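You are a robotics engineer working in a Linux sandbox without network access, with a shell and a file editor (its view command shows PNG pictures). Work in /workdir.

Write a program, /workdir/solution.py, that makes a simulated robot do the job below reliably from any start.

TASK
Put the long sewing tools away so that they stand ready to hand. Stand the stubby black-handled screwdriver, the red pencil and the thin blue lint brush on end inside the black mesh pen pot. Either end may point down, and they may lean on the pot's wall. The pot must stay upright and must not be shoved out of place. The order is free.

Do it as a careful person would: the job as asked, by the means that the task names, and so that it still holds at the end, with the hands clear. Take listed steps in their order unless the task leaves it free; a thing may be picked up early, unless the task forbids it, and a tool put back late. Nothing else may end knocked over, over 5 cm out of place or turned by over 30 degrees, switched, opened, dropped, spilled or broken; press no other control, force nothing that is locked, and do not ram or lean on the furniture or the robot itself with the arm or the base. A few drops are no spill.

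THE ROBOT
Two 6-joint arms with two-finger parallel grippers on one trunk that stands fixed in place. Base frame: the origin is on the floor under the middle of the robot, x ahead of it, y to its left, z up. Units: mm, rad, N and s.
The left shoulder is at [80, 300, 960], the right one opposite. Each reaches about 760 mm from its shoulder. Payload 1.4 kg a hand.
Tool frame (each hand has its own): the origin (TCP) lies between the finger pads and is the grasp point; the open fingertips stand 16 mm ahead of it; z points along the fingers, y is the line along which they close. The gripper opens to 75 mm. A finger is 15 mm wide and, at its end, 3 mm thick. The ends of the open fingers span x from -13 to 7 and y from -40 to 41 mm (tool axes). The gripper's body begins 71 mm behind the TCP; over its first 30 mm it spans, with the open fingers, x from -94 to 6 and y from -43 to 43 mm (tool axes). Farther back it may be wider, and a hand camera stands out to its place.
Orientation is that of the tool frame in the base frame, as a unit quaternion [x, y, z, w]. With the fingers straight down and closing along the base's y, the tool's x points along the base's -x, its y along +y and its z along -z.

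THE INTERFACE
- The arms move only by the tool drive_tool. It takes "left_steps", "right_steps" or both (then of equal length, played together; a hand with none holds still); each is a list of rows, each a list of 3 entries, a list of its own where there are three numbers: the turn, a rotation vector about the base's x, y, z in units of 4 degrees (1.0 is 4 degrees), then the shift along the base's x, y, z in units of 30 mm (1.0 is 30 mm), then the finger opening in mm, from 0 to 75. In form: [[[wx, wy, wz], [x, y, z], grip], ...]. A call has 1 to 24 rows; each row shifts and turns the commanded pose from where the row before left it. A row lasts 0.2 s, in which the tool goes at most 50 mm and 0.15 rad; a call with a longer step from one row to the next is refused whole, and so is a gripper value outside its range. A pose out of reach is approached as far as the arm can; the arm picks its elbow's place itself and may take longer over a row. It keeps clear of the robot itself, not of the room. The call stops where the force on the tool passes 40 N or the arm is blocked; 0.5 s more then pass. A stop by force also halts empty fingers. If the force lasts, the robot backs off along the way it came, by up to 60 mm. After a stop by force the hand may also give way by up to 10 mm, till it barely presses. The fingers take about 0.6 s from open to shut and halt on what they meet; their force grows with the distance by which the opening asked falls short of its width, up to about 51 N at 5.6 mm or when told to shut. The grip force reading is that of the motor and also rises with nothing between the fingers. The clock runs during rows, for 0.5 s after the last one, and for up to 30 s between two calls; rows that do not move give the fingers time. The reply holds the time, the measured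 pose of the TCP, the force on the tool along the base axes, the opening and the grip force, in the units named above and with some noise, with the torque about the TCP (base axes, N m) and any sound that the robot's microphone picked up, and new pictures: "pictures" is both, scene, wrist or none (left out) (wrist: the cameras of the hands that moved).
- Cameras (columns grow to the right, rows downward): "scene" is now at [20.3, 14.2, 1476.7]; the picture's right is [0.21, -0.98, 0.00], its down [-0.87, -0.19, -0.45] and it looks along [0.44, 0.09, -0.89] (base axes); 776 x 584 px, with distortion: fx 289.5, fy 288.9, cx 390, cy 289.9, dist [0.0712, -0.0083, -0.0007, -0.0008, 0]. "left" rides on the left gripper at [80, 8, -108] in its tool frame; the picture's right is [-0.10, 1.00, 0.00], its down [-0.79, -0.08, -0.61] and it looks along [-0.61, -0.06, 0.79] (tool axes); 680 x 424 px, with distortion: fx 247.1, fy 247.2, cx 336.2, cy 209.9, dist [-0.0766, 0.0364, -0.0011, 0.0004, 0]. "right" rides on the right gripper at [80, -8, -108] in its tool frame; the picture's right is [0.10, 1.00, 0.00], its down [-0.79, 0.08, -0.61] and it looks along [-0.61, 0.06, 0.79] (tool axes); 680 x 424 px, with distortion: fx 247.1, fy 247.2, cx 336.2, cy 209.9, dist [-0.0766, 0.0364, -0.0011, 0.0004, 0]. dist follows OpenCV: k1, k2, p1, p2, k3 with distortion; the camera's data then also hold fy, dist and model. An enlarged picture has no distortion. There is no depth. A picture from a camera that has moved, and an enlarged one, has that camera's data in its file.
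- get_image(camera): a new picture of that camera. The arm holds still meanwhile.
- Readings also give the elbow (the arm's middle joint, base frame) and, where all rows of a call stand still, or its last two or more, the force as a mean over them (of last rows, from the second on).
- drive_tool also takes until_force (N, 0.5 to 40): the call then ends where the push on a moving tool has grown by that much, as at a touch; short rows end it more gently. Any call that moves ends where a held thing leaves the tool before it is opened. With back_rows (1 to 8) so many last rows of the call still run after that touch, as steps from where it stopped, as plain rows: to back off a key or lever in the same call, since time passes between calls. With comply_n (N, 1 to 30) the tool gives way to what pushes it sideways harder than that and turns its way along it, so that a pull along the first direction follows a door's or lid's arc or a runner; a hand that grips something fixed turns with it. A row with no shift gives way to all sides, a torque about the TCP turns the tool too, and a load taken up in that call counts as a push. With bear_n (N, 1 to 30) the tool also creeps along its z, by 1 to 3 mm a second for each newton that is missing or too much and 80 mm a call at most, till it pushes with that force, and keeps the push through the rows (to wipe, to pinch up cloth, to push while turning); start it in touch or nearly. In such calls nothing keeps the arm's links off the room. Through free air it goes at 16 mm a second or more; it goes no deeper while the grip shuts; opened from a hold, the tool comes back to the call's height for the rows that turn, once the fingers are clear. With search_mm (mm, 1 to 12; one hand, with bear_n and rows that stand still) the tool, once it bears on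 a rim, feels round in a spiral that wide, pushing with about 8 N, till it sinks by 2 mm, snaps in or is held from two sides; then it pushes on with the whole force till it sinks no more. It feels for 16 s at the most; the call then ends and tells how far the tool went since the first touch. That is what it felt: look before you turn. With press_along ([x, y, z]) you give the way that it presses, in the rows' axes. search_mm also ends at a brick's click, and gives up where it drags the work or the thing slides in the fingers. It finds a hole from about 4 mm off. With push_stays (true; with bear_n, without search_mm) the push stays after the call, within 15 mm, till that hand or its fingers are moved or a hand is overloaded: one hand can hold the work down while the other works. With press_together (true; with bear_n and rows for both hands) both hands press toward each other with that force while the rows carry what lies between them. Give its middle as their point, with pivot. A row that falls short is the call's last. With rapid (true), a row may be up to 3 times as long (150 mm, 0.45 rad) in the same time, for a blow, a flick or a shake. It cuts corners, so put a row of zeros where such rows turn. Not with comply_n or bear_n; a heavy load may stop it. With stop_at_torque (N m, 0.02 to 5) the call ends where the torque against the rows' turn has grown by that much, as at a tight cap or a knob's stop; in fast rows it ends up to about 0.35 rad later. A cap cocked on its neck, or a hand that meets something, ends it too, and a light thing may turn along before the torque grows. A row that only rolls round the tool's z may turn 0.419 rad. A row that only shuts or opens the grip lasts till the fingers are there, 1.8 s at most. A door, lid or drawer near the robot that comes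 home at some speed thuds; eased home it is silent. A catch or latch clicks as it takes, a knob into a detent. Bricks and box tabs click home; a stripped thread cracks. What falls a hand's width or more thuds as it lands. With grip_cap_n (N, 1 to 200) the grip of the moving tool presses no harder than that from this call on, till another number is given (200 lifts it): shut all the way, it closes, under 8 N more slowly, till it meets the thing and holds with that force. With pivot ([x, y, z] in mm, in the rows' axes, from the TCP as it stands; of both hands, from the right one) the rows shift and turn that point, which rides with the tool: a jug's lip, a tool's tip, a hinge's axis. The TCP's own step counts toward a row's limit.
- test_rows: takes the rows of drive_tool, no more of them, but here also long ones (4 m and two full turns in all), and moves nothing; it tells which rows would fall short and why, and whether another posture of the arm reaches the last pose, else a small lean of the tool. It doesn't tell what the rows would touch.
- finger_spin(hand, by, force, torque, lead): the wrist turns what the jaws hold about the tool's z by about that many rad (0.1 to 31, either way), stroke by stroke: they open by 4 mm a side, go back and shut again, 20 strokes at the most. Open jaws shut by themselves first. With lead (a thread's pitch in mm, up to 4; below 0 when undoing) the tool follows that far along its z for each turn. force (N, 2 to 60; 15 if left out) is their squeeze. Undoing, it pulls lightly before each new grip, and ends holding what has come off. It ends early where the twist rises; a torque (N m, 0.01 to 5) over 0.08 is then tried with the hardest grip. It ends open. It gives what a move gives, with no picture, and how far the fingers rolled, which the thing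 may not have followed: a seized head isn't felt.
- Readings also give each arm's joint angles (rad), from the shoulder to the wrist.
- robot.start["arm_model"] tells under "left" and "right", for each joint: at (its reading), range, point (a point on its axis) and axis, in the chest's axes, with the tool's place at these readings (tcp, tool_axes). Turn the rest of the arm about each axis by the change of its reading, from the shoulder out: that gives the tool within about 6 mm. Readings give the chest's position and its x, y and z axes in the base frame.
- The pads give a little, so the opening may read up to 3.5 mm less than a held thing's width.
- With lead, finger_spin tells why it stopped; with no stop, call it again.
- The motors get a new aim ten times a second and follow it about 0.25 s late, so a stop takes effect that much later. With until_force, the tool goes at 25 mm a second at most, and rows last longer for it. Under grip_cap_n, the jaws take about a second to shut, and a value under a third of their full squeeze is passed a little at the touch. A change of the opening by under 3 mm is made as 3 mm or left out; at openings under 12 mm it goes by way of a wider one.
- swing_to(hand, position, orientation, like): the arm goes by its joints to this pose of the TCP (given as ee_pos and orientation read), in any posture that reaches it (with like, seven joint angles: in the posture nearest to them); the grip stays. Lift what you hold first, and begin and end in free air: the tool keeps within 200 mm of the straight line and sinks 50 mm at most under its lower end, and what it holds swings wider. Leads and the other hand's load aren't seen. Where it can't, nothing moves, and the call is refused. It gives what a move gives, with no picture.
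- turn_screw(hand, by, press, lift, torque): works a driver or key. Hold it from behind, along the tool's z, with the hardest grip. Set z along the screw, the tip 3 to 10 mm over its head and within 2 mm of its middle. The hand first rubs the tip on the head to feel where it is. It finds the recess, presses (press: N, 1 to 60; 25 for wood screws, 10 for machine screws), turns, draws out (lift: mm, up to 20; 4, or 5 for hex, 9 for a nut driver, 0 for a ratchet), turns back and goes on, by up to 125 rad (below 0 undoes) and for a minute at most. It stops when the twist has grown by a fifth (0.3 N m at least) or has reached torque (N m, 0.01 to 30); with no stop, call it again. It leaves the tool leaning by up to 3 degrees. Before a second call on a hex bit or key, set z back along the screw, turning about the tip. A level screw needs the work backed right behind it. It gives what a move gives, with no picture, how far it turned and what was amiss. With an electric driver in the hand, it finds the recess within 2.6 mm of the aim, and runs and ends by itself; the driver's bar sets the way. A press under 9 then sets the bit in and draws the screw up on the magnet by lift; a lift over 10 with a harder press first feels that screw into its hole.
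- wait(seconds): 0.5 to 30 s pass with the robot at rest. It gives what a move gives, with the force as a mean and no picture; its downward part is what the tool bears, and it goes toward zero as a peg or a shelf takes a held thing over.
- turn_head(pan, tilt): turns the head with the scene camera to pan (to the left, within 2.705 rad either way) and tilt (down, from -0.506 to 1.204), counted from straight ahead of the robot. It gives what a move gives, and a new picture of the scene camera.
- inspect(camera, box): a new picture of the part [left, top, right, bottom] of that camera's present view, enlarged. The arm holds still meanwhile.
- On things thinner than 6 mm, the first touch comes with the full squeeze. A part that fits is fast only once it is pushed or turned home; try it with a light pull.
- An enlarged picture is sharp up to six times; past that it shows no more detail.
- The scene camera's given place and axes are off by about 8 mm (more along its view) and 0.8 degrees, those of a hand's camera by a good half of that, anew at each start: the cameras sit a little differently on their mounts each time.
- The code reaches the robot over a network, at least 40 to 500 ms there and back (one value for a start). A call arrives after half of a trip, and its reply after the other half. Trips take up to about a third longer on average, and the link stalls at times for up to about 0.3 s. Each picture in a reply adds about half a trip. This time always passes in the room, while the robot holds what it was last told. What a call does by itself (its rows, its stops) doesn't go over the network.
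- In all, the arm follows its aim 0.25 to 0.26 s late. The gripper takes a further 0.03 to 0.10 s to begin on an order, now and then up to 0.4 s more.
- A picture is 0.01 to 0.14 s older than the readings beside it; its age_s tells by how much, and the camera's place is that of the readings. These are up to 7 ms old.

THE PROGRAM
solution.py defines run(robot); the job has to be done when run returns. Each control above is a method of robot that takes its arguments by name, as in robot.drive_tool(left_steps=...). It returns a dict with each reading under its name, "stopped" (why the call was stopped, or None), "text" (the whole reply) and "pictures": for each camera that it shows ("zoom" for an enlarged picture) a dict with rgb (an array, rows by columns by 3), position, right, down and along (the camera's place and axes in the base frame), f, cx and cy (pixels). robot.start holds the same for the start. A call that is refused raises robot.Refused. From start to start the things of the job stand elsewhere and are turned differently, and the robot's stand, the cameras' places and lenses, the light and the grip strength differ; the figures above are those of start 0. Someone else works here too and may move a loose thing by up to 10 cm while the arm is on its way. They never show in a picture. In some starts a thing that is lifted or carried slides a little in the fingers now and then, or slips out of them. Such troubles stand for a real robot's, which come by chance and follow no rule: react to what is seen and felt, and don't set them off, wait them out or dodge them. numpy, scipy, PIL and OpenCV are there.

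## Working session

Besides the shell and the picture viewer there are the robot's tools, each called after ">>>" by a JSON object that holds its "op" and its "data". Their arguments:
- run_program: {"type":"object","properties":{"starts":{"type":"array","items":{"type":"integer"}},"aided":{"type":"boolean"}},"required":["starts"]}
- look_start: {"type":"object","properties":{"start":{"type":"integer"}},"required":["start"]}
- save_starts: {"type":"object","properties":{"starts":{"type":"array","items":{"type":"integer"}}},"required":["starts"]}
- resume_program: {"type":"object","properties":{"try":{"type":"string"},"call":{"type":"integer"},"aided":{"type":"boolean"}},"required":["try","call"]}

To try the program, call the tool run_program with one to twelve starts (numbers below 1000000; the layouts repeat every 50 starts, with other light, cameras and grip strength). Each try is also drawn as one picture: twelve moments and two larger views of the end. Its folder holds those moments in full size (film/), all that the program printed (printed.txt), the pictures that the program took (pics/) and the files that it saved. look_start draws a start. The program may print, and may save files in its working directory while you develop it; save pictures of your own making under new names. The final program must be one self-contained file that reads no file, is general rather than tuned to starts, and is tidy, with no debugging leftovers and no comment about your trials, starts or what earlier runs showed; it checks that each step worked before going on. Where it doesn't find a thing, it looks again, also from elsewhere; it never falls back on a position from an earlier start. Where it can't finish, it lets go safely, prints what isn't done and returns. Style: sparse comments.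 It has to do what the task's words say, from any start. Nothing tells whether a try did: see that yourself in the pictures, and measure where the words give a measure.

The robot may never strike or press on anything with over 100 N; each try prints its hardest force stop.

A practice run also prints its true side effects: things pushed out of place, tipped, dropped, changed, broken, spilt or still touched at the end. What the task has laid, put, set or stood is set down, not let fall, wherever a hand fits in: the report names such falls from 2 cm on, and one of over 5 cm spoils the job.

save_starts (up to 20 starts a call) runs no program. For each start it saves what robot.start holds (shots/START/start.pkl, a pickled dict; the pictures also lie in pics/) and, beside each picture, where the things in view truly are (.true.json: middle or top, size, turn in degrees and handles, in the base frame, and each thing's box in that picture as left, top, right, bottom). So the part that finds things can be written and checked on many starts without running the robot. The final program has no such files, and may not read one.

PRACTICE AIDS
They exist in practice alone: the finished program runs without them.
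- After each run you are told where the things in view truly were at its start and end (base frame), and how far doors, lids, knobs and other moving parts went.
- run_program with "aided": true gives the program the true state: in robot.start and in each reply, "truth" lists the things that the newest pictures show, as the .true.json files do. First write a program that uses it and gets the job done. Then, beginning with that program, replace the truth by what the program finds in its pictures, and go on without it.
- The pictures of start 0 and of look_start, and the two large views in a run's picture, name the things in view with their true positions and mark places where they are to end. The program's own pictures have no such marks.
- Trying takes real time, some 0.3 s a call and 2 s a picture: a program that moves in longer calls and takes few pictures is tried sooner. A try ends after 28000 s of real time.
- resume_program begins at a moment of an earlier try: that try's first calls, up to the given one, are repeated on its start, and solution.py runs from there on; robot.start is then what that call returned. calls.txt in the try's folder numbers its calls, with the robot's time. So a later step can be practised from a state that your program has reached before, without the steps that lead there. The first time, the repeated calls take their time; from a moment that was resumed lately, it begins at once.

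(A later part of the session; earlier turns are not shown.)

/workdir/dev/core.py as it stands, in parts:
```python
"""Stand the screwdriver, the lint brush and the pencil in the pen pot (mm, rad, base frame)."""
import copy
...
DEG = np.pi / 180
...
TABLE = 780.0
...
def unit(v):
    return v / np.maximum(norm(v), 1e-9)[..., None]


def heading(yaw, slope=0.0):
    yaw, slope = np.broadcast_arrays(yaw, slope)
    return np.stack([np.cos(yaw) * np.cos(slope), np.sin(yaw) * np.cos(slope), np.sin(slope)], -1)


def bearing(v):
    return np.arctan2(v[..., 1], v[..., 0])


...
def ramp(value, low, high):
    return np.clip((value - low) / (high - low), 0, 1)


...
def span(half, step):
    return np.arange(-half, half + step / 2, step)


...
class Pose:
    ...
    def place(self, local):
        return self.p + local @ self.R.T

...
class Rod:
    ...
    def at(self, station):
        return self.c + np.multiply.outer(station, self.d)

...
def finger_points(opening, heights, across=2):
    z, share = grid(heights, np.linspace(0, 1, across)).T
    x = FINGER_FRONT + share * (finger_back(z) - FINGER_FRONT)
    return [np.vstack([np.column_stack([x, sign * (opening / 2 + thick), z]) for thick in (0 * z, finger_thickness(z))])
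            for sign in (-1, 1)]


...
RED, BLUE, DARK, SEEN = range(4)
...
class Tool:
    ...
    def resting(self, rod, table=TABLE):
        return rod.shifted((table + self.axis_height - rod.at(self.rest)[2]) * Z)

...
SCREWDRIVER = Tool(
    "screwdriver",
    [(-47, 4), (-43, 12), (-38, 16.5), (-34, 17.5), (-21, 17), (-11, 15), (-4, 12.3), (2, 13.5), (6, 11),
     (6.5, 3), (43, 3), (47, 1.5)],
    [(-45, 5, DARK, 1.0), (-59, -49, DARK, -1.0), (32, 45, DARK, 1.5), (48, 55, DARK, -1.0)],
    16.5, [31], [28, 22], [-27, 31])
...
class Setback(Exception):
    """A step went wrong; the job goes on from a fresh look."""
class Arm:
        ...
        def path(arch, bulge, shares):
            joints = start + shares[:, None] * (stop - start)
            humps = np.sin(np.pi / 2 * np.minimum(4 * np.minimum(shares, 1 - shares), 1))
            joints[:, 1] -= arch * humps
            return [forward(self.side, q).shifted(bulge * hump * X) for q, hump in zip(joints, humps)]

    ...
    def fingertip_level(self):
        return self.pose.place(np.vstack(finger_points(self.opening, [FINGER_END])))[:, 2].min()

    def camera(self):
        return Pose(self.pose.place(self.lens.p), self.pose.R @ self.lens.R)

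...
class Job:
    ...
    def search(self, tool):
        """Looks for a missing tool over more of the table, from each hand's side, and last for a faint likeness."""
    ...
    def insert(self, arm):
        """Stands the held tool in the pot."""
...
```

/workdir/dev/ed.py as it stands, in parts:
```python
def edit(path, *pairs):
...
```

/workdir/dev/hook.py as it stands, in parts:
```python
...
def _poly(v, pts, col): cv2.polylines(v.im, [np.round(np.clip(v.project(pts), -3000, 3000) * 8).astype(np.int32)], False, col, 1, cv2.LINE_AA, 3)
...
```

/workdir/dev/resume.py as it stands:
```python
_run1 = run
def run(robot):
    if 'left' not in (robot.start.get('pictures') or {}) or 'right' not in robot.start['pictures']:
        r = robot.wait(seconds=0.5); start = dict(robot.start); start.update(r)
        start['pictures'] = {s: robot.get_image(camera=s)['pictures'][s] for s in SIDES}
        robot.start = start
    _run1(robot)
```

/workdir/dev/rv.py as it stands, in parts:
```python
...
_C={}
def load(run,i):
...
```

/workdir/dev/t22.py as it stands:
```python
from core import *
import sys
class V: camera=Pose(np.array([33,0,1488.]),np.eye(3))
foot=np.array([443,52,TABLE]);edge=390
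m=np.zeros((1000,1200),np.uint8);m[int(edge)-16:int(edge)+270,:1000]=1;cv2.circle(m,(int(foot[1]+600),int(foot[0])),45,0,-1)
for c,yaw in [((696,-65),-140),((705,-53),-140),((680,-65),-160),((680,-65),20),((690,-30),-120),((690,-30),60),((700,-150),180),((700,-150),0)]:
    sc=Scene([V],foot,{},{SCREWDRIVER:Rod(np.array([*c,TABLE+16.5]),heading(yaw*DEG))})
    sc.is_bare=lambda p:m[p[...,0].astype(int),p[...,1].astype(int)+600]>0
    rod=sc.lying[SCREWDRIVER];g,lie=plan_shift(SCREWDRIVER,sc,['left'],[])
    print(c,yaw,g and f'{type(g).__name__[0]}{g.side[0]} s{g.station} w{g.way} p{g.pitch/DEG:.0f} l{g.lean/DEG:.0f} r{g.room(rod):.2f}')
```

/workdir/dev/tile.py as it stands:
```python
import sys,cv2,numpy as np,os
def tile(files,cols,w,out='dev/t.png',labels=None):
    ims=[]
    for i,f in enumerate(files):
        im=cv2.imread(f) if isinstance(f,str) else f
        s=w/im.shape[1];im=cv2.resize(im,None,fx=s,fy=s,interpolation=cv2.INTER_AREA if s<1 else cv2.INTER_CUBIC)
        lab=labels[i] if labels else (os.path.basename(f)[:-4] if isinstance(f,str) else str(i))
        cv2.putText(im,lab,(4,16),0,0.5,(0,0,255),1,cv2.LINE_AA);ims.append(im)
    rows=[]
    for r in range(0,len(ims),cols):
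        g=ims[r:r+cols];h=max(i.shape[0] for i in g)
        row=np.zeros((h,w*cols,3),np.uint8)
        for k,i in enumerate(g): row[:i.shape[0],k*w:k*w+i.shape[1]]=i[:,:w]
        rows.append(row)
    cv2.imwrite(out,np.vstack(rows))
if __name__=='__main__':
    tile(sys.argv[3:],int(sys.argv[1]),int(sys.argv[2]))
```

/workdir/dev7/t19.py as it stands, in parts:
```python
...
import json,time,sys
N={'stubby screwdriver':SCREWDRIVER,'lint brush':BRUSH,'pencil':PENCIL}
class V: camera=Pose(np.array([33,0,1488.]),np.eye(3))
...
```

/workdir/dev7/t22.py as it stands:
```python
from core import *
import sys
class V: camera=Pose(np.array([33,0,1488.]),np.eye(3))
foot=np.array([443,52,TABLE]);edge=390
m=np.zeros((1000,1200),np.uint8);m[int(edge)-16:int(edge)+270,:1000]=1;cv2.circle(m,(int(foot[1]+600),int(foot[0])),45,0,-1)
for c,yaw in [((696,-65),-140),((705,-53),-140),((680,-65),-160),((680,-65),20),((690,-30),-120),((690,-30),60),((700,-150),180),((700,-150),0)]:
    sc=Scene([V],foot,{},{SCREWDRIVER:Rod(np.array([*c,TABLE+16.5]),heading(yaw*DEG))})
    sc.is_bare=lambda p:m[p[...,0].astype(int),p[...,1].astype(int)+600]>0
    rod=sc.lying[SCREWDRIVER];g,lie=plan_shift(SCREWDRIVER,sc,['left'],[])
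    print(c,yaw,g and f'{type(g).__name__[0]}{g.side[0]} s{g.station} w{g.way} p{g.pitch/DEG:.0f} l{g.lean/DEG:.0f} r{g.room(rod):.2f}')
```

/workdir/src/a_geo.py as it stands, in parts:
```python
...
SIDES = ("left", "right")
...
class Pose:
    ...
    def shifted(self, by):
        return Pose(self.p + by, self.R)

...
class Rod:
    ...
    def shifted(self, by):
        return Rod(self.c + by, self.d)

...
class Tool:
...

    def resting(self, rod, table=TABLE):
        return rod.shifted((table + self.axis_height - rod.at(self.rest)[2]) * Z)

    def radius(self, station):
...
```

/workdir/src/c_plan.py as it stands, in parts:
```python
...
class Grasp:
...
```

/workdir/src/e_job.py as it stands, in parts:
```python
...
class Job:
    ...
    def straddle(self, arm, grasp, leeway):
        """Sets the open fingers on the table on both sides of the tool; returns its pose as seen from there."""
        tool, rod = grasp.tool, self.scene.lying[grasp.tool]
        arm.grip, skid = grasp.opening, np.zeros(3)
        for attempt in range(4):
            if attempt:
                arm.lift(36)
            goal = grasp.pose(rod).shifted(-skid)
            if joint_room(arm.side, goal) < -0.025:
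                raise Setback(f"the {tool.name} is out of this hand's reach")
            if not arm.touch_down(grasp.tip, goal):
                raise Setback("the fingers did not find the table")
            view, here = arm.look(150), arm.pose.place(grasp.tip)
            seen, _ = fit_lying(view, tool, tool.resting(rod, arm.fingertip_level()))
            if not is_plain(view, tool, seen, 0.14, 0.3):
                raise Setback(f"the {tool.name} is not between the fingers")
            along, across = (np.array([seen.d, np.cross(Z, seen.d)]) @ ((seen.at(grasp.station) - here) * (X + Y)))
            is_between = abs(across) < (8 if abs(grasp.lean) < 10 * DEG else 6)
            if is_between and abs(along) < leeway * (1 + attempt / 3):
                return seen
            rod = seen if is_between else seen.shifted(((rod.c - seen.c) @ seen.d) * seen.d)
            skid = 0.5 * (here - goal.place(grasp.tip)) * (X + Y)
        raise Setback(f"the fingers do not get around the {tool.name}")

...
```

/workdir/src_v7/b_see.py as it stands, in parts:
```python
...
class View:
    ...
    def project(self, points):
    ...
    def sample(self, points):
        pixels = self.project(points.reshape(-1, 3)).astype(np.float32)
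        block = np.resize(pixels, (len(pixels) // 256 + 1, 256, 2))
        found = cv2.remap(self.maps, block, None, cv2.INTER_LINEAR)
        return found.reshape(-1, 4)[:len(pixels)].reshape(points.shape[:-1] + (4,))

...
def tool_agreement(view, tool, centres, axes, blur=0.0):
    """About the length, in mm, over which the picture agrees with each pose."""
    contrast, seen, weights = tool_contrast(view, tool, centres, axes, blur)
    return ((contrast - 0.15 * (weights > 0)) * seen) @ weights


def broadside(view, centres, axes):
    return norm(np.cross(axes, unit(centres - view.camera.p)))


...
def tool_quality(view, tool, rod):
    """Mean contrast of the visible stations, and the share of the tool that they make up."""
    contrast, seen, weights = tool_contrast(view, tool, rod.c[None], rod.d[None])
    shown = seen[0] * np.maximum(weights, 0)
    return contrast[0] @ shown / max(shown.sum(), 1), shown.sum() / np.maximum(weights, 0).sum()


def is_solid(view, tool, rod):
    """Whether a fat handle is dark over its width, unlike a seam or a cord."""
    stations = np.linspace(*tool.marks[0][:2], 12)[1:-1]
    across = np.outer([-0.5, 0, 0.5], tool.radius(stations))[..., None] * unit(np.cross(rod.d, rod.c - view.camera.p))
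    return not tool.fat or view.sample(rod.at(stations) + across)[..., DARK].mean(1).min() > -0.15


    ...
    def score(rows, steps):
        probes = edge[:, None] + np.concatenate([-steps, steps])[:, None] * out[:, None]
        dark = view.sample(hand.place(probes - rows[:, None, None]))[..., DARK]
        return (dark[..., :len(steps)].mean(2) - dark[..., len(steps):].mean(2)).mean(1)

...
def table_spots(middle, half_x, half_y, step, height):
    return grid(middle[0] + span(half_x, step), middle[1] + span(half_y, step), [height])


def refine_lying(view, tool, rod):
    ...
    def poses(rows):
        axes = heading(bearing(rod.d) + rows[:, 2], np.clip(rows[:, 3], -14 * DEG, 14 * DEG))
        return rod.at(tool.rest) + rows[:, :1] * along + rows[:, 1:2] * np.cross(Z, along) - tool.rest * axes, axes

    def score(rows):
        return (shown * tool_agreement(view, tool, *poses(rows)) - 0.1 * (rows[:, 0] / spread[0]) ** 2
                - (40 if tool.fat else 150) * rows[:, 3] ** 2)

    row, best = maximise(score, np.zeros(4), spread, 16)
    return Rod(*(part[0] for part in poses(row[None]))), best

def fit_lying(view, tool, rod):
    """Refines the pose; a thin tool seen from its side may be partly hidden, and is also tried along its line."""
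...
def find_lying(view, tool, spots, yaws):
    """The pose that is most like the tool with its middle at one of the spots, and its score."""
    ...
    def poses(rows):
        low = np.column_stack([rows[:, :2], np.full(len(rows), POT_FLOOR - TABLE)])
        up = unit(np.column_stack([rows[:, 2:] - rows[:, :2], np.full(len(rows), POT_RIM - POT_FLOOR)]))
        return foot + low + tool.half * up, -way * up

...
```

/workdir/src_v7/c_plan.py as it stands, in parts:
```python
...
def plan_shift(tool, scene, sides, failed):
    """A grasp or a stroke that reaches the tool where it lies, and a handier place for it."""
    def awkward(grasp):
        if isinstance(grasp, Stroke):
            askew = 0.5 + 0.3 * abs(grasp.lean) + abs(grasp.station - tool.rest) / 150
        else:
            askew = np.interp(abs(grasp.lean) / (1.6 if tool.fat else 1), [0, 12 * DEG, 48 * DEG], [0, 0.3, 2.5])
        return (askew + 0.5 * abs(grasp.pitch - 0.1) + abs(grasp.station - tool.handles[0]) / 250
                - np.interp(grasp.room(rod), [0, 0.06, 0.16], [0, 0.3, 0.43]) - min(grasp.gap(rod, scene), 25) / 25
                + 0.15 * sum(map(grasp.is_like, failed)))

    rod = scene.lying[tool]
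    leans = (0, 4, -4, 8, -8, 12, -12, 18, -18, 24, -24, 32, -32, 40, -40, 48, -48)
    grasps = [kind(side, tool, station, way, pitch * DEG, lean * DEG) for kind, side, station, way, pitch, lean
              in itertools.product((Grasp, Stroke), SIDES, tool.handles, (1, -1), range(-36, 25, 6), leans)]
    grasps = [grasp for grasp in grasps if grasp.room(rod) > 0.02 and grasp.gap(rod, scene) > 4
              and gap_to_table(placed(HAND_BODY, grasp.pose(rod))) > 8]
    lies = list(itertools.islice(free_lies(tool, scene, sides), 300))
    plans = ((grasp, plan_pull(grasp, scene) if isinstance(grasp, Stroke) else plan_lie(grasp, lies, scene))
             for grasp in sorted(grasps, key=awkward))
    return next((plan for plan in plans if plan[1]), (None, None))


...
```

```bash
cd /workdir; for r in 049_start49 050_start49 050_start99 050_start149; do echo == $r; awk '/POT GRASP screwdriver/{print; exit} {print}' runs/$r/trace.txt | grep -v "find_pot\|pencil\|lint brush\|grip 0.00 -> 0.00\|mount" | sed 's/np.float64//; s/ tilt [0-9]*//; s/screwdriver/sd/' | cut -c1-175; done
```

```text
== 049_start49
[5] find_lying v3 sd [694.4 -67.8 796.1] yaw -141 score 27.3 q 0.60 0.99  true [696.0, -65.0, 797.0] yaw -140.0 tilt 20
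[5] find_lying v4 sd [696.  -68.6 793.9] yaw -139 score 30.0 q 0.65 1.00  true [696.0, -65.0, 797.0] yaw -140.0 tilt 20
[5] SHIFT sd Grasp right s31 w1 p-36 l32 ([490.0, -240.0], -105, (0.06), 52)
[7] find_lying v5 sd [683.6 -68.8 804.3] yaw -143 score 20.5 q 0.69 1.00  true [696.0, -65.0, 797.0] yaw -140.0 tilt 20
[17] lower True at [660.1 -87.1 796.5] off [1.2 0. ] to 763.48 tips 786.99 F 4.60
[18] fit_lying v6 sd [682.4 -70.8 803.8] yaw -144 score 5.1 q 0.72 1.00 moved [-1.1 -2.  -3.5] [ 3.9 -5.3 -0.3] 
[19] grip 0.00 -> 5.10
[20] picked [-22.4  -0.   21.8] -37 plan [-28.8   0.   20.9] offset [-11.   -2.1] w 5.10
[24] reach err [-1.4 -1.2  2.1]
[25] SETBACK the sd is not in the fingers
[26] grip 20.00 -> 20.10
[34] find_lying v8 sd [ 440.7 -337.3  792.8] yaw 88 score 25.7 q 0.56 1.00  true [444.0, -338.0, 797.0] yaw 93.0 tilt 42
[34] POT GRASP sd Grasp right s31 w-1 p28 l0 room 0.50 gap 62.67
== 050_start49
[9] find_lying v3 sd [585.8 -38.4 794.4] yaw -151 score 28.9 q 0.64 1.00  true [585.0, -37.0, 796.0] yaw -149.0 tilt 0
[9] find_lying v4 sd [585.6 -38.8 794.1] yaw -151 score 29.5 q 0.65 1.00  true [585.0, -37.0, 796.0] yaw -149.0 tilt 0
[9] SHIFT sd Grasp right s-27 w1 p-36 l0 ([475.0, -140.0], -90, (0.04), 43)
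[11] find_lying v5 sd [592.4 -26.6 796. ] yaw -150 score 25.1 q 0.71 1.00  true [585.0, -37.0, 796.0] yaw -149.0 tilt 0
[11] SHIFT sd Grasp right s31 w1 p-36 l0 ([468.0, -120.0], -90, (0.26), 46)
[13] find_lying v6 sd [573.1 -36.8 802.7] yaw -148 score 22.2 q 0.74 1.00  true [585.0, -37.0, 796.0] yaw -149.0 tilt 0
[26] lower True at [546.5 -53.1 785.8] off [-0.4  0.1] to 755.00 tips 785.66 F 6.50
[27] fit_lying v7 sd [573.8 -49.3 803.6] yaw -137 score 2.4 q 0.55 0.72 moved [  0.8 -12.5  -0.8] [ 1.5 -0.8 10.9] 
[39] lower True at [558.  -64.3 785.6] off [0.7 0.5] to 755.00 tips 785.57 F 6.20
[40] fit_lying v8 sd [570.4 -35.5 803.8] yaw -143 score 3.3 q 0.56 0.72 moved [-9.4  8.3  0.3] [-0.7  0.3 -6.2] 
[56] lower True at [547.7 -52.7 785.6] off [ 0.4 -0. ] to 755.00 tips 785.52 F 7.70
[57] fit_lying v9 sd [576.8 -37.6 803.5] yaw -138 score 2.9 q 0.44 1.00 moved [ 4.3 -3.7 -0.2] [ 0.5 -0.2  5.3] 
[61] reach err [2.8 0.9 5.1]
[72] lower True at [553.4 -58.8 785.9] off [0.3 0. ] to 755.00 tips 785.73 F 5.90
[73] fit_lying v10 sd [556.  -40.9 803. ] yaw -147 score 2.6 q 0.53 0.72 moved [-20.3  -2.7  -0.7] [ 0.6 -1.3 -9.1] 
[73] SETBACK the fingers do not get around the sd
[74] grip 31.50 -> 31.50
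[81] find_lying v11 sd [579.7 -26.4 794. ] yaw -140 score 29.1 q 0.62 1.00  true [582.0, -31.0, 796.0] yaw -141.0 tilt 22
[81] find_lying v12 sd [580.6 -26.6 792.5] yaw -138 score 29.4 q 0.64 1.00  true [582.0, -31.0, 796.0] yaw -141.0 tilt 22
[81] SHIFT sd Grasp right s-27 w1 p-36 l12 ([456.0, -120.0], -90, (0.08), 38)
[83] find_lying v13 sd [586.7 -21.6 798.2] yaw -139 score 28.9 q 0.79 1.00  true [582.0, -31.0, 796.0] yaw -141.0 tilt 22
[86] reach err [-0.1 -0.8 -7.5]
[94] lower True at [607.1  -4.2 793.3] off [ 0.3 -0.3] to 760.66 tips 787.03 F 5.40
[95] fit_lying v14 sd [587.1 -23.4 798.5] yaw -138 score 20.1 q 0.71 1.00 moved [ 0.4 -1.8 -1.1] [ 1.4 -1.7  0.8] 
[96] grip 0.00 -> 33.60
[97] picked [26.6  0.  -9. ] -27 plan [ 18.1   0.  -13.2] offset [ 2.7 12.8] w 33.60
[100] reach err [-1.  -0.5  2.3]
[109] lower True at [464.8 -92.4 790.3] off [0.8 0.6] to 755.00 tips 789.93 F 6.00
[110] grip 54.46 -> 54.60
[117] find_lying v16 sd [ 469.8 -120.4  795.1] yaw -93 score 24.4 q 0.51 1.00  true [467.0, -133.0, 796.0] yaw -90.0 tilt 0
[117] POT GRASP sd Grasp right s31 w-1 p28 l0 room 0.35 gap 45.51
== 050_start99
[9] find_lying v3 sd [574.9 -43.7 794. ] yaw -151 score 28.4 q 0.63 1.00  true [585.0, -37.0, 796.0] yaw -149.0 tilt 0
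[9] find_lying v4 sd [576.3 -43.4 793.2] yaw -150 score 28.3 q 0.63 1.00  true [585.0, -37.0, 796.0] yaw -149.0 tilt 0
[9] SHIFT sd Grasp right s-27 w1 p-36 l0 ([448.0, -340.0], 90, (0.1), 46)
[11] find_lying v5 sd [592.6 -25.8 795.7] yaw -151 score 23.9 q 0.72 1.00  true [585.0, -37.0, 796.0] yaw -149.0 tilt 0
[11] SETBACK the sd may have been moved
[15] find_lying v6 sd [574.9 -43.7 794. ] yaw -151 score 28.3 q 0.63 1.00  true [585.0, -37.0, 796.0] yaw -149.0 tilt 0
[15] find_lying v7 sd [574.2 -43.7 794.7] yaw -151 score 27.8 q 0.62 1.00  true [585.0, -37.0, 796.0] yaw -149.0 tilt 0
[15] SHIFT sd Grasp right s-27 w1 p-36 l0 ([448.0, -340.0], 90, (0.1), 46)
[17] find_lying v8 sd [592.2 -25.6 795.6] yaw -151 score 24.5 q 0.72 1.00  true [585.0, -37.0, 796.0] yaw -149.0 tilt 0
[17] SHIFT sd Grasp right s31 w1 p-36 l0 ([479.0, -140.0], -90, (0.26), 47)
[19] find_lying v9 sd [573.1 -37.6 802.8] yaw -149 score 22.3 q 0.79 1.00  true [585.0, -37.0, 796.0] yaw -149.0 tilt 0
[32] lower True at [546.7 -52.9 785.8] off [0.2 0.5] to 755.00 tips 785.64 F 6.90
[33] fit_lying v10 sd [567.2 -54.5 803.2] yaw -133 score 2.2 q 0.44 0.84 moved [ -5.9 -16.9  -1.2] [ 2.2 -1.3 16.1] 
[45] lower True at [557.5 -65.  785.3] off [0.3 0.3] to 755.00 tips 785.20 F 6.70
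[46] fit_lying v11 sd [583.  -54.7 803.3] yaw -117 score 3.1 q 0.45 0.72 moved [  4.5 -12.2   0.6] [-0.5  1.2 16.2] 
[50] reach err [-1.6 -0.9 -5.2]
[58] lower True at [572.7 -75.1 785.3] off [-0.1 -0.5] to 755.00 tips 785.16 F 5.90
[59] fit_lying v12 sd [572.7 -83.4 802. ] yaw -113 score 1.8 q 0.33 1.00 moved [-14.3 -36.6  -1.3] [ 2.3 -0.9  3.7] 
[62] reach err [-2.7 -1.  -0.4]
[74] lower True at [ 561.1 -111.1  784.6] off [0.6 0.5] to 755.00 tips 784.33 F 6.60
[75] fit_lying v13 sd [566.4 -65.8 802.2] yaw -128 score 6.9 q 0.79 0.72 moved [-6.3 17.6  1. ] [ -1.9   0.6 -14.5] 
[75] SETBACK the fingers do not get around the sd
[76] grip 31.40 -> 31.70
[83] find_lying v14 sd [583.5 -31.2 793.1] yaw -149 score 27.3 q 0.62 1.00  true [585.0, -37.0, 796.0] yaw -148.0 tilt 0
[83] find_lying v15 sd [583.2 -31.1 793.5] yaw -149 score 27.4 q 0.62 1.00  true [585.0, -37.0, 796.0] yaw -148.0 tilt 0
[83] SHIFT sd Grasp right s-27 w1 p-36 l12 ([452.0, -360.0], 90, (0.04), 38)
[85] find_lying v16 sd [589.3 -25.8 800.7] yaw -151 score 25.2 q 0.68 1.00  true [585.0, -37.0, 796.0] yaw -148.0 tilt 0
[85] SHIFT sd Grasp left s-27 w-1 p18 l-24 ([565.0, 360.0], 120, (0.07), 21)
[90] find_lying v17 sd [594.5 -29.3 797. ] yaw -151 score 22.0 q 0.54 0.88  true [585.0, -37.0, 796.0] yaw -148.0 tilt 0
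[92] reach err [-0.5  0.1 -2.6]
[101] lower True at [619.4 -16.6 789.3] off [ 1.5 -0.3] to 766.08 tips 777.39 F 3.20
[102] fit_lying v18 sd [587.4 -19.1 795.5] yaw -175 score 17.4 q 0.56 0.72 moved [-7.  10.2  5.1] [ -2.2   9.6 -24.1] 
[103] grip 0.00 -> 35.30
[104] picked [-26.4  -0.   -8.5] -148 plan [-24.6   0.   -8. ] offset [19.  13.5] w 35.30
[115] lower True at [581.9 316.9 789.6] off [-0.6  0.3] to 755.00 tips 789.63 F 3.90
[116] grip 54.46 -> 54.00
[124] find_lying v19 sd [571.4 353.7 797.4] yaw 123 score 31.8 q 0.61 1.00  true [570.0, 353.0, 796.0] yaw 116.0 tilt 0
[124] POT GRASP sd Grasp left s31 w-1 p28 l0 room 0.28 gap 104.64
== 050_start149
[9] find_lying v3 sd [596.6  -8.7 791.6] yaw -149 score 26.6 q 0.62 1.00  true [585.0, -37.0, 796.0] yaw -149.0 tilt 0
[9] find_lying v4 sd [596.3  -8.6 791.6] yaw -149 score 26.6 q 0.63 1.00  true [585.0, -37.0, 796.0] yaw -149.0 tilt 0
[9] SHIFT sd Grasp right s31 w1 p-36 l0 ([460.0, -60.0], -75, (0.21), 49)
[11] find_lying v5 sd [572.9 -35.6 802.9] yaw -150 score 24.0 q 0.80 1.00  true [585.0, -37.0, 796.0] yaw -149.0 tilt 0
[11] SETBACK the sd may have been moved
[15] find_lying v6 sd [596.6  -8.7 791.4] yaw -149 score 26.5 q 0.63 1.00  true [585.0, -37.0, 796.0] yaw -149.0 tilt 0
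[15] find_lying v7 sd [593.1  -9.3 793.5] yaw -151 score 26.7 q 0.61 1.00  true [585.0, -37.0, 796.0] yaw -149.0 tilt 0
[15] SHIFT sd Grasp right s31 w1 p-36 l0 ([460.0, -60.0], -75, (0.22), 46)
[17] find_lying v8 sd [570.7 -36.6 803.5] yaw -150 score 23.7 q 0.79 1.00  true [585.0, -37.0, 796.0] yaw -149.0 tilt 0
[30] lower True at [544.1 -51.9 786. ] off [ 0.2 -0.1] to 755.00 tips 786.02 F 7.10
[31] fit_lying v9 sd [586.2 -38.6 802.4] yaw -136 score 2.4 q 0.57 0.72 moved [15.4 -2.  -3.1] [ 4.2 -4.3 14.6] 
[42] lower True at [558.1 -66.5 788.6] off [1.2 0.4] to 755.00 tips 788.55 F 3.50
[43] fit_lying v10 sd [556.3 -59.6 806.5] yaw -146 score 2.6 q 0.44 0.65 moved [-22.9 -14.3   1.6] [ -2.1   2.2 -10.7] 
[57] lower True at [530.1 -76.9 785.7] off [ 0.2 -0. ] to 755.00 tips 785.57 F 6.10
[58] fit_lying v11 sd [563.4 -46.1 800.9] yaw -146 score 4.7 q 0.60 1.00 moved [ 7.2 13.5 -2.6] [ 2.8 -4.1  1. ] 
[61] reach err [1.6 1.2 1.8]
[69] lower True at [536.9 -64.5 785.3] off [-0.9 -0.9] to 755.00 tips 785.27 F 5.60
[70] fit_lying v12 sd [542.3 -49.5 806.9] yaw -148 score 6.3 q 0.72 0.76 moved [-21.2  -3.4   6.3] [-6.7 10.  -2.9] 
[70] SETBACK the sd is not between the fingers
[71] grip 32.00 -> 32.00
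[78] find_lying v13 sd [575.7 -35.4 791.5] yaw -149 score 26.3 q 0.62 1.00  true [587.0, -37.0, 796.0] yaw -149.0 tilt 0
[78] find_lying v14 sd [575.5 -35.4 791.8] yaw -150 score 27.0 q 0.63 1.00  true [587.0, -37.0, 796.0] yaw -149.0 tilt 0
[78] SHIFT sd Grasp right s-27 w1 p-36 l0 ([440.0, -340.0], 90, (0.08), 49)
[80] find_lying v15 sd [588.7 -27.7 798.2] yaw -150 score 29.1 q 0.80 1.00  true [587.0, -37.0, 796.0] yaw -149.0 tilt 0
[80] SHIFT sd Grasp right s31 w1 p-30 l12 ([452.0, -360.0], 90, (0.15), 42)
[82] find_lying v16 sd [587.7 -28.  798. ] yaw -151 score 24.3 q 0.75 1.00  true [587.0, -37.0, 796.0] yaw -149.0 tilt 0
[96] lower True at [562.3 -42.7 789.1] off [1.3 0.3] to 758.33 tips 785.28 F 6.50
[97] fit_lying v17 sd [581.6 -33.8 797.6] yaw -151 score 7.8 q 0.41 1.00 moved [-6.2 -5.8  0. ] [-0.   0.1 -0.2] 
[113] lower True at [554.  -48.9 788.5] off [-0.1  0.1] to 758.33 tips 784.75 F 5.60
[114] fit_lying v18 sd [580.1 -35.8 798.2] yaw -151 score 7.6 q 0.41 1.00 moved [-1.4 -2.   1.1] [-1.   1.8 -0.3] 
[115] grip 0.00 -> 5.40
[116] picked [-22.3  -0.   20.5] -27 plan [-29.1   0.   17.2] offset [ -9.9 -20.1] w 5.40
[118] reach err [-0.3  0.6  2.5]
[129] lower True at [ 466.6 -171.1  781.6] off [-0.4 -0.1] to 755.00 tips 781.52 F 9.10
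[130] grip 32.00 -> 32.00
[137] find_lying v20 sd [ 455.  -132.7  797.2] yaw -94 score 22.8 q 0.48 1.00  true [463.0, -139.0, 796.0] yaw -88.0 tilt 0
[137] POT GRASP sd Grasp right s31 w-1 p28 l0 room 0.37 gap 50.06
```

```bash
cd /workdir; python3 dev/tile.py 2 700 runs/050_start49/v05.jpg runs/050_start49/v06.jpg runs/050_start49/v07.jpg runs/049_start49/v05.jpg; cat dev/rv.py | head -30
```

```text
import pickle,sys,os
src=open('/workdir/dev/core.py').read()+'\n'+open('/workdir/dev/hook.py').read()
exec(src)
from tile import tile
_C={}
def load(run,i):
    if run not in _C: _C[run]=pickle.load(open(f'/workdir/runs/{run}/log.pkl','rb'))
    L=_C[run];d=L['views'][i];pic={**d['pic'],'rgb':cv2.imdecode(d['pic']['rgb'],1)}
    _S['truth']=d['truth'];v=View(pic,d['distance']);v.camera=Pose(*d['camera']);v.id=i
    name,k=[(c[1],c[2]) for c in L['calls'] if c[0]==d['n']][0]
    if name=='get_image':
        s=k['camera'];r=[c[3] for c in L['calls'] if c[0]<=d['n'] and s+'_ee_pos' in c[3]][-1]
        v.hand=Pose(np.array(r[s+'_ee_pos']),Rotation.from_quat(r[s+'_orientation']).as_matrix());v.opening=r[s+'_width'];v.hide_hand(v.hand,v.opening)
    return v
def show(cols,w,crop=None):
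    print('\n'.join(t[:200] for t in _T));tile([v.im for v in _V if not getattr(v,'skip',0)],cols,w,labels=[str(v.id) for v in _V if not getattr(v,'skip',0)])
```

View /workdir/dev/t.png

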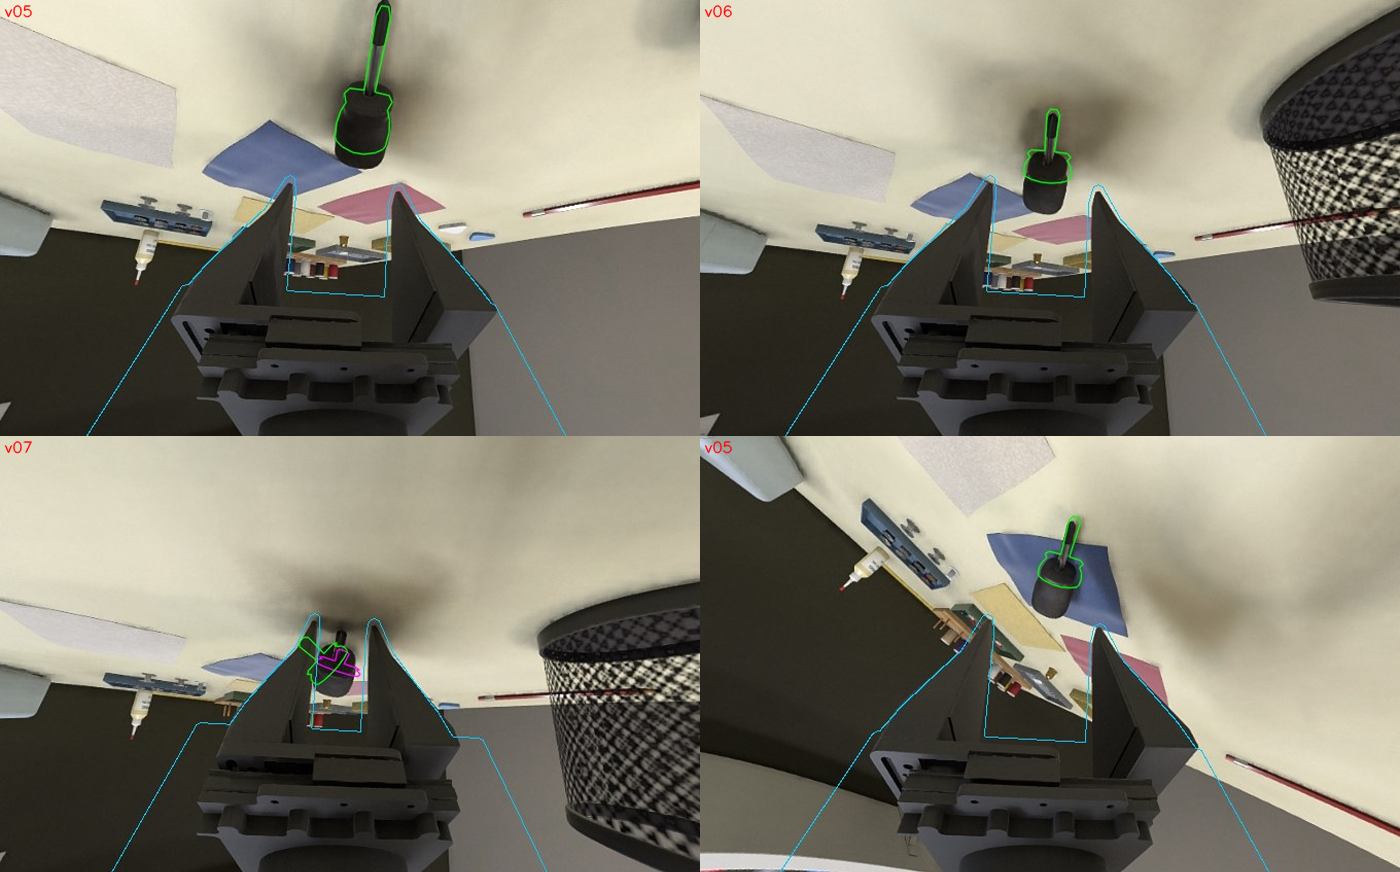

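```bash
cd /workdir; python3 - <<'E'
import sys; sys.path.insert(0,'dev')
from ed import edit
edit('src/b_see.py',
('''def broadside(view, centres, axes):''','''def butt_contrast(view, tool, centres, axes):
    """How a fat handle's round end stands out; its outline tells the tool's place even in a view along it."""
    middle = centres + tool.rest * axes
    sight = unit(middle - view.camera.p)
    across, arc = unit(np.cross(axes, sight)), heading(span(90, 10) * DEG)
    radial = arc[:, :1] * np.cross(across, sight)[:, None] + arc[:, 1:2] * across[:, None]
    radii = tool.axis_height + np.array([-4, -2, -0.7, 0.7, 2, 4])
    found = view.sample(middle[:, None, None] + radii[:, None] * radial[:, :, None])
    return ((found[..., :3, DARK] - found[..., 3:, DARK]).mean(2) * found[..., SEEN].min(2)).mean(1)


def broadside(view, centres, axes):'''),
('''    def score(rows):
        return (shown * tool_agreement(view, tool, *poses(rows)) - 0.1 * (rows[:, 0] / spread[0]) ** 2
                - (40 if tool.fat else 150) * rows[:, 3] ** 2)
''','''    def score(rows):
        total = shown * tool_agreement(view, tool, *poses(rows)) - 0.1 * (rows[:, 0] / spread[0]) ** 2
        if tool.fat and shown < 0.75:
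            total += 40 * ramp(shown, 0.75, 0.55) * butt_contrast(view, tool, *poses(rows))
        return total - (40 if tool.fat else 150) * rows[:, 3] ** 2
'''))
E
python3 dev/build.py; cat > dev/t33.py <<'E'
exec(open('/workdir/dev/rv.py').read())
import re
tool=SCREWDRIVER
def line(run,i):
    for l in open(f'/workdir/runs/{run}/trace.txt'):
        m=re.search(r'(find|fit)_lying v%d screwdriver \[([^\]]*)\] yaw (\S+)'%i,l)
        if m: return m[1],np.array(m[2].split(),float),float(m[3])*DEG
def disc(v,rod,col):
    m=rod.at(tool.rest);s=unit(m-v.camera.p);a=unit(np.cross(rod.d,s));h=heading(span(180,10)*DEG)
    _poly(v,m+16.5*(h[:,:1]*np.cross(a,s)+h[:,1:2]*a),col)
ims=[]
for run,ids in eval(sys.argv[1]):
    for i in ids:
        v=load(run,i);kind,c,yaw=line(run,i)
        L=_C[run]
        if kind=='find':
            seen,sc=find_lying(v,tool,table_spots(c,46,46,2,TABLE+4+16.5),yaw+np.array([-20,21])*DEG);last=seen
        else:
            level=v.hand.place(np.vstack(finger_points(v.opening,[16])))[:,2].min()
            seen,sc=fit_lying(v,tool,tool.resting(last,level))
        disc(v,seen,(0,255,255))
        t=v.truth.get('stubby screwdriver')
        print(run[4:],i,kind,'old',c,round(yaw/DEG),'new',seen.c,round(bearing(seen.d)/DEG),'slope',round(np.arcsin(seen.d[2])/DEG),'sc',round(sc,1),'shown',round(float(broadside(v,seen.c,seen.d)),2),'q',np.round(tool_quality(v,tool,seen),2)*100,is_solid(v,tool,seen),t and (t['centre'][:2],t['yaw']))
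        p=v.project(seen.c).astype(int);x0=int(np.clip(p[0]-90,0,500));y0=int(np.clip(p[1]-90,0,244));ims.append(cv2.resize(v.im[y0:y0+180,x0:x0+180],(270,270)))
while len(ims)%6: ims.append(ims[0]*0)
cv2.imwrite('/workdir/dev/t.png',np.vstack([np.hstack(ims[i:i+6]) for i in range(0,len(ims),6)]))
E
cd dev; python3 t33.py "[('050_start49',[5,6,7,8,9,10,13,14]),('049_start49',[5,6]),('045_start43',[5,6]),('050_start149',[8,9,10,16,17,18])]"
```

```text
start49 5 find old [592.4 -26.6 796. ] -150 new [601.8 -21.5 799.3] -147 slope -2 sc 35.8 shown 0.64 q [ 54. 100.] True ([585.0, -37.0], -149.0)
start49 6 find old [573.1 -36.8 802.7] -148 new [612.8 -16.3 801.3] -139 slope 1 sc 38.6 shown 0.42 q [ 44. 100.] True ([585.0, -37.0], -149.0)
start49 7 fit old [573.8 -49.3 803.6] -137 new [629.1  -3.9 801.5] -141 slope -1 sc 28.5 shown 0.21 q [ 41. 100.] True ([585.0, -37.0], -149.0)
start49 8 fit old [570.4 -35.5 803.8] -143 new [620.    5.8 800.9] -141 slope -2 sc 30.6 shown 0.25 q [ 38. 100.] True ([582.0, -31.0], -141.0)
start49 9 fit old [576.8 -37.6 803.5] -138 new [627.8  11.7 801. ] -147 slope -2 sc 26.9 shown 0.22 q [ 26. 100.] True ([582.0, -31.0], -141.0)
start49 10 fit old [556.  -40.9 803. ] -147 new [626.9  13.7 801.2] -144 slope -2 sc 27.6 shown 0.24 q [ 25. 100.] True ([582.0, -31.0], -141.0)
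start49 13 find old [586.7 -21.6 798.2] -139 new [594.4 -12.9 800.7] -140 slope 0 sc 35.6 shown 0.63 q [ 60. 100.] True ([582.0, -31.0], -141.0)
start49 14 fit old [587.1 -23.4 798.5] -138 new [590.2 -20.7 797.8] -137 slope -11 sc 41.0 shown 0.61 q [ 71. 100.] True ([582.0, -31.0], -141.0)
start49 5 find old [683.6 -68.8 804.3] -143 new [719.9 -43.6 798. ] -138 slope -5 sc 37.3 shown 0.59 q [ 50. 100.] True ([696.0, -65.0], -140.0)
start49 6 fit old [682.4 -70.8 803.8] -144 new [712.6 -51.1 798.2] -136 slope -10 sc 36.7 shown 0.47 q [ 52. 100.] True ([696.0, -65.0], -140.0)
start43 5 find old [ 618.8 -160.5  797.2] -23 new [ 625.7 -163.7  795.4] -21 slope -10 sc 35.8 shown 0.46 q [ 68. 100.] True ([638.0, -169.0], -18.0)
start43 6 fit old [ 618.6 -163.4  791.8] -16 new [ 616.6 -132.9  788. ] 54 slope -9 sc 28.0 shown 0.89 q [18. 88.] True ([638.0, -169.0], -18.0)
start149 8 find old [570.7 -36.6 803.5] -150 new [598.3 -17.9 801.8] -156 slope 2 sc 42.3 shown 0.48 q [ 53. 100.] True ([585.0, -37.0], -149.0)
start149 9 fit old [586.2 -38.6 802.4] -136 new [606.1 -23.6 801. ] -137 slope -3 sc 30.8 shown 0.32 q [42. 90.] True ([585.0, -37.0], -149.0)
start149 10 fit old [556.3 -59.6 806.5] -146 new [612.1 -22.6 802.1] -122 slope -6 sc 26.8 shown 0.37 q [30. 86.] True ([585.0, -37.0], -149.0)
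start149 16 find old [587.7 -28.  798. ] -151 new [600.7 -20.2 796.8] -152 slope -7 sc 42.6 shown 0.66 q [ 57. 100.] True ([587.0, -37.0], -149.0)
start149 17 fit old [581.6 -33.8 797.6] -151 new [600.7 -27.8 801.1] -141 slope -1 sc 35.9 shown 0.4 q [ 34. 100.] True ([587.0, -37.0], -149.0)
start149 18 fit old [580.1 -35.8 798.2] -151 new [603.5 -26.4 802.8] -142 slope 3 sc 37.4 shown 0.3 q [ 45. 100.] True ([587.0, -37.0], -149.0)
```

View /workdir/dev/t.png

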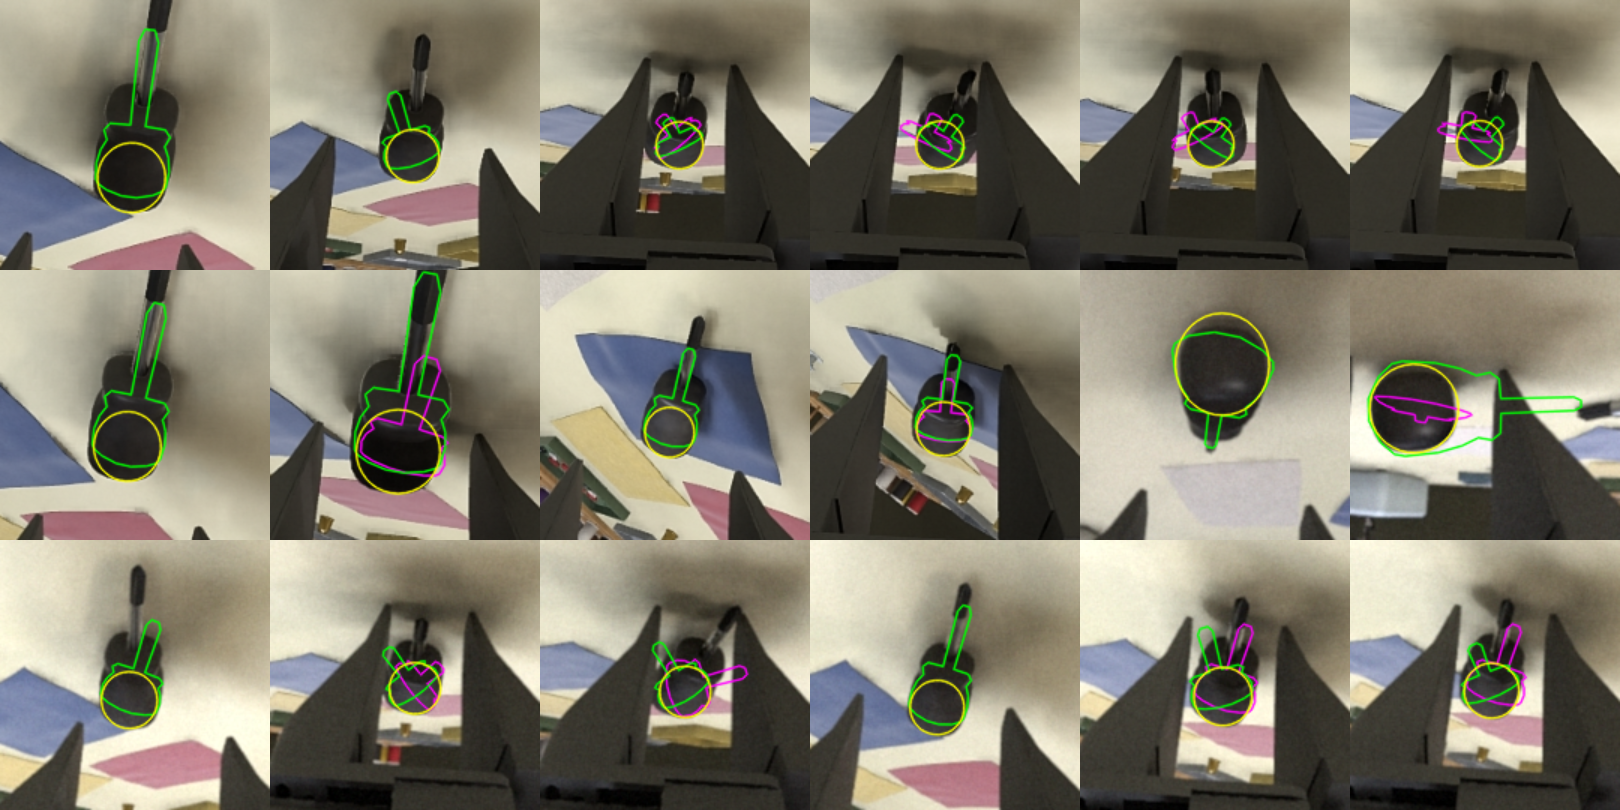

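```bash
cd /workdir; cp src_v7/a_geo.py src_v7/b_see.py src_v7/c_plan.py src/; python3 - <<'E'
import sys; sys.path.insert(0,'dev')
from ed import edit
edit('src/a_geo.py',
("""    def resting(self, rod, table=TABLE):
        return rod.shifted((table + self.axis_height - rod.at(self.rest)[2]) * Z)
""","""    def resting(self, rod, table=TABLE, along=Z):
        return rod.shifted((table + self.axis_height - rod.at(self.rest)[2]) * along / along[2])
"""))
edit('src/c_plan.py',
("""            askew = np.interp(abs(grasp.lean) / (1.6 if tool.fat else 1), [0, 12 * DEG, 48 * DEG], [0, 0.3, 2.5])
        return (askew + 0.5 * abs(grasp.pitch - 0.1) + abs(grasp.station - tool.handles[0]) / 250
""","""            askew = np.interp(abs(grasp.lean) / (1.6 if tool.fat else 1), [0, 12 * DEG, 48 * DEG], [0, 0.3, 2.5])
        return (askew + 0.5 * abs(grasp.pitch - 0.1) + abs(grasp.station - tool.handles[0]) / (40 if tool.fat else 250)
"""),
("""range(-36, 25, 6), leans)]
""","""range(-36, 25, 6), leans)]
    if tool.fat:  # far out, only its shaft may be within reach
        grasps += [Grasp(side, tool, 24, 1, -36 * DEG, lean * DEG) for side in SIDES for lean in leans]
"""))
edit('src/e_job.py',
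("""        arm.grip, skid = grasp.opening, np.zeros(3)
""","""        sighted, sight = tool.resting(rod, arm.table), rod.c - arm.camera().p
        arm.grip, skid = grasp.opening, np.zeros(3)
"""),
("""                raise Setback(f"the {tool.name} is not between the fingers")
""","""                raise Setback(f"the {tool.name} is not between the fingers")
            if tool.fat and broadside(view, rod.c, rod.d) < 0.4:  # seen from its end; the look from above tells more
                seen = tool.resting(sighted, arm.fingertip_level(), sight)
"""))
E
diff -r src src_v7; python3 dev/build.py dev/hook.py dev/resume.py; python3 dev/t22.py
```

```text
diff -r src/a_geo.py src_v7/a_geo.py
252,253c252,253
<     def resting(self, rod, table=TABLE, along=Z):
<         return rod.shifted((table + self.axis_height - rod.at(self.rest)[2]) * along / along[2])
---
>     def resting(self, rod, table=TABLE):
>         return rod.shifted((table + self.axis_height - rod.at(self.rest)[2]) * Z)
diff -r src/c_plan.py src_v7/c_plan.py
226c226
<         return (askew + 0.5 * abs(grasp.pitch - 0.1) + abs(grasp.station - tool.handles[0]) / (40 if tool.fat else 250)
---
>         return (askew + 0.5 * abs(grasp.pitch - 0.1) + abs(grasp.station - tool.handles[0]) / 250
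234,235d233
<     if tool.fat:  # far out, only its shaft may be within reach
<         grasps += [Grasp(side, tool, 24, 1, -36 * DEG, lean * DEG) for side in SIDES for lean in leans]
diff -r src/e_job.py src_v7/e_job.py
19d18
<         self.barred = Counter()    # tool: how often no grasp was found; another tool may be in the way
159d157
<         sighted, sight = tool.resting(rod, arm.table), rod.c - arm.camera().p
173,174d170
<             if tool.fat and broadside(view, rod.c, rod.d) < 0.4:  # seen from its end; the look from above tells more
<                 seen = tool.resting(sighted, arm.fingertip_level(), sight)
301d296
<                 self.barred[tool] += 1
342,344c337,338
<                 waiting = [tool for tool in TOOLS
<                            if tool not in self.scene.standing and tries[tool] < 16 and self.barred[tool] < 6]
<                 if not waiting:
---
>                 tool = next((tool for tool in TOOLS if tool not in self.scene.standing and tries[tool] < 16), None)
>                 if tool is None:
346d339
<                 tool = min(waiting, key=lambda tool: self.barred[tool] // 3)
(696, -65) -140 Gr s24 w1 p-36 l40 r0.06
(705, -53) -140 Gr s24 w1 p-36 l48 r0.04
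(680, -65) -160 None
(680, -65) 20 Gl s-27 w-1 p-30 l48 r0.04
(690, -30) -120 Gr s24 w1 p-36 l32 r0.05
(690, -30) 60 Sr s-27 w-1 p-36 l40 r0.05
(700, -150) 180 Gr s24 w1 p-36 l-24 r0.03
(700, -150) 0 Sr s-27 w-1 p-36 l-48 r0.15
```

>>> {"op": "resume_program", "data": {"try": "044_start49", "call": 39, "aided": true}}

```text
start 49: the program ran to its end; ended at 713 s after 327 calls; force stops 0; side effects: none; picture: runs/051_start49/film.png
truly, at the start (base frame, mm): stubby screwdriver middle [585.0, -37.0, 796.0], turned -149.0 degrees; pen pot middle [443.0, 52.0, 829.0], turned -18.0 degrees; pencil middle [540.0, 258.0, 784.0], turned 173.0 degrees; lint brush middle [534.0, -282.0, 784.0], turned 69.0 degrees; marking chalk middle [724.0, 311.0, 783.0], turned -70.0 degrees; marking chalk middle [721.0, 239.0, 783.0], turned -20.0 degrees; calico swatch middle [724.0, -183.0, 780.0], its own corners [[657.0, -131.0, 781.0], [661.0, -230.0, 780.0], [790.0, -232.0, 780.0], [785.0, -134.0, 781.0]], 100% lying open; cotton swatch middle [733.0, 97.0, 780.0], its own corners [[679.0, 162.0, 780.0], [661.0, 65.0, 782.0], [786.0, 34.0, 780.0], [804.0, 131.0, 780.0]], 100% lying open; denim swatch middle [723.0, -44.0, 781.0], its own corners [[671.0, 22.0, 781.0], [650.0, -74.0, 781.0], [774.0, -107.0, 781.0], [795.0, -11.0, 781.0]], 100% lying open
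truly, at the end (base frame, mm): stubby screwdriver middle [441.0, 63.0, 831.0], turned -148.0 degrees; pen pot middle [445.0, 54.0, 829.0], turned -19.0 degrees; pencil middle [435.0, 24.0, 869.0], turned -92.0 degrees; lint brush middle [457.0, 51.0, 835.0], turned -109.0 degrees; front machine tension dial middle [858.0, -512.0, 1073.0], turned to 80.0 degrees (shut 0.0, open 200.0)
truly, parts that move: front machine tension dial turns from 0 (shut) to 200 (open) degrees: 80 at the start, 80 to 80 on the way, 80 at the end; front machine bobbin cover slides from 0 (shut) to 32 (open) mm: 0 at the start, 0 to 0 on the way, 0 at the end; front machine threader grip turns from 0 (shut) to 10 (open) degrees: -0 at the start, -0 to -0 on the way, -0 at the end; front machine needle bar slides from 0 (shut) to 32 (open) mm: 0 at the start, 0 to 0 on the way, 0 at the end; front machine stitch length dial turns from 0 (shut) to 120 (open) degrees: 40 at the start, 40 to 40 on the way, 40 at the end; front machine stitch dial turns from 0 (shut) to 180 (open) degrees: 0 at the start, 0 to 0 on the way, 0 at the end; tweezers leg turns from 0 (shut) to 3 (open) degrees: -0 at the start, -0 to -0 on the way, -0 at the end; front machine presser foot slides from 0 (shut) to 9 (open) mm: -0 at the start, -0 to -0 on the way, -0 at the end
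Trying again: the screwdriver is not in the fingers
Trying again: the pencil is not where it was
All three tools stand in the pot.
```

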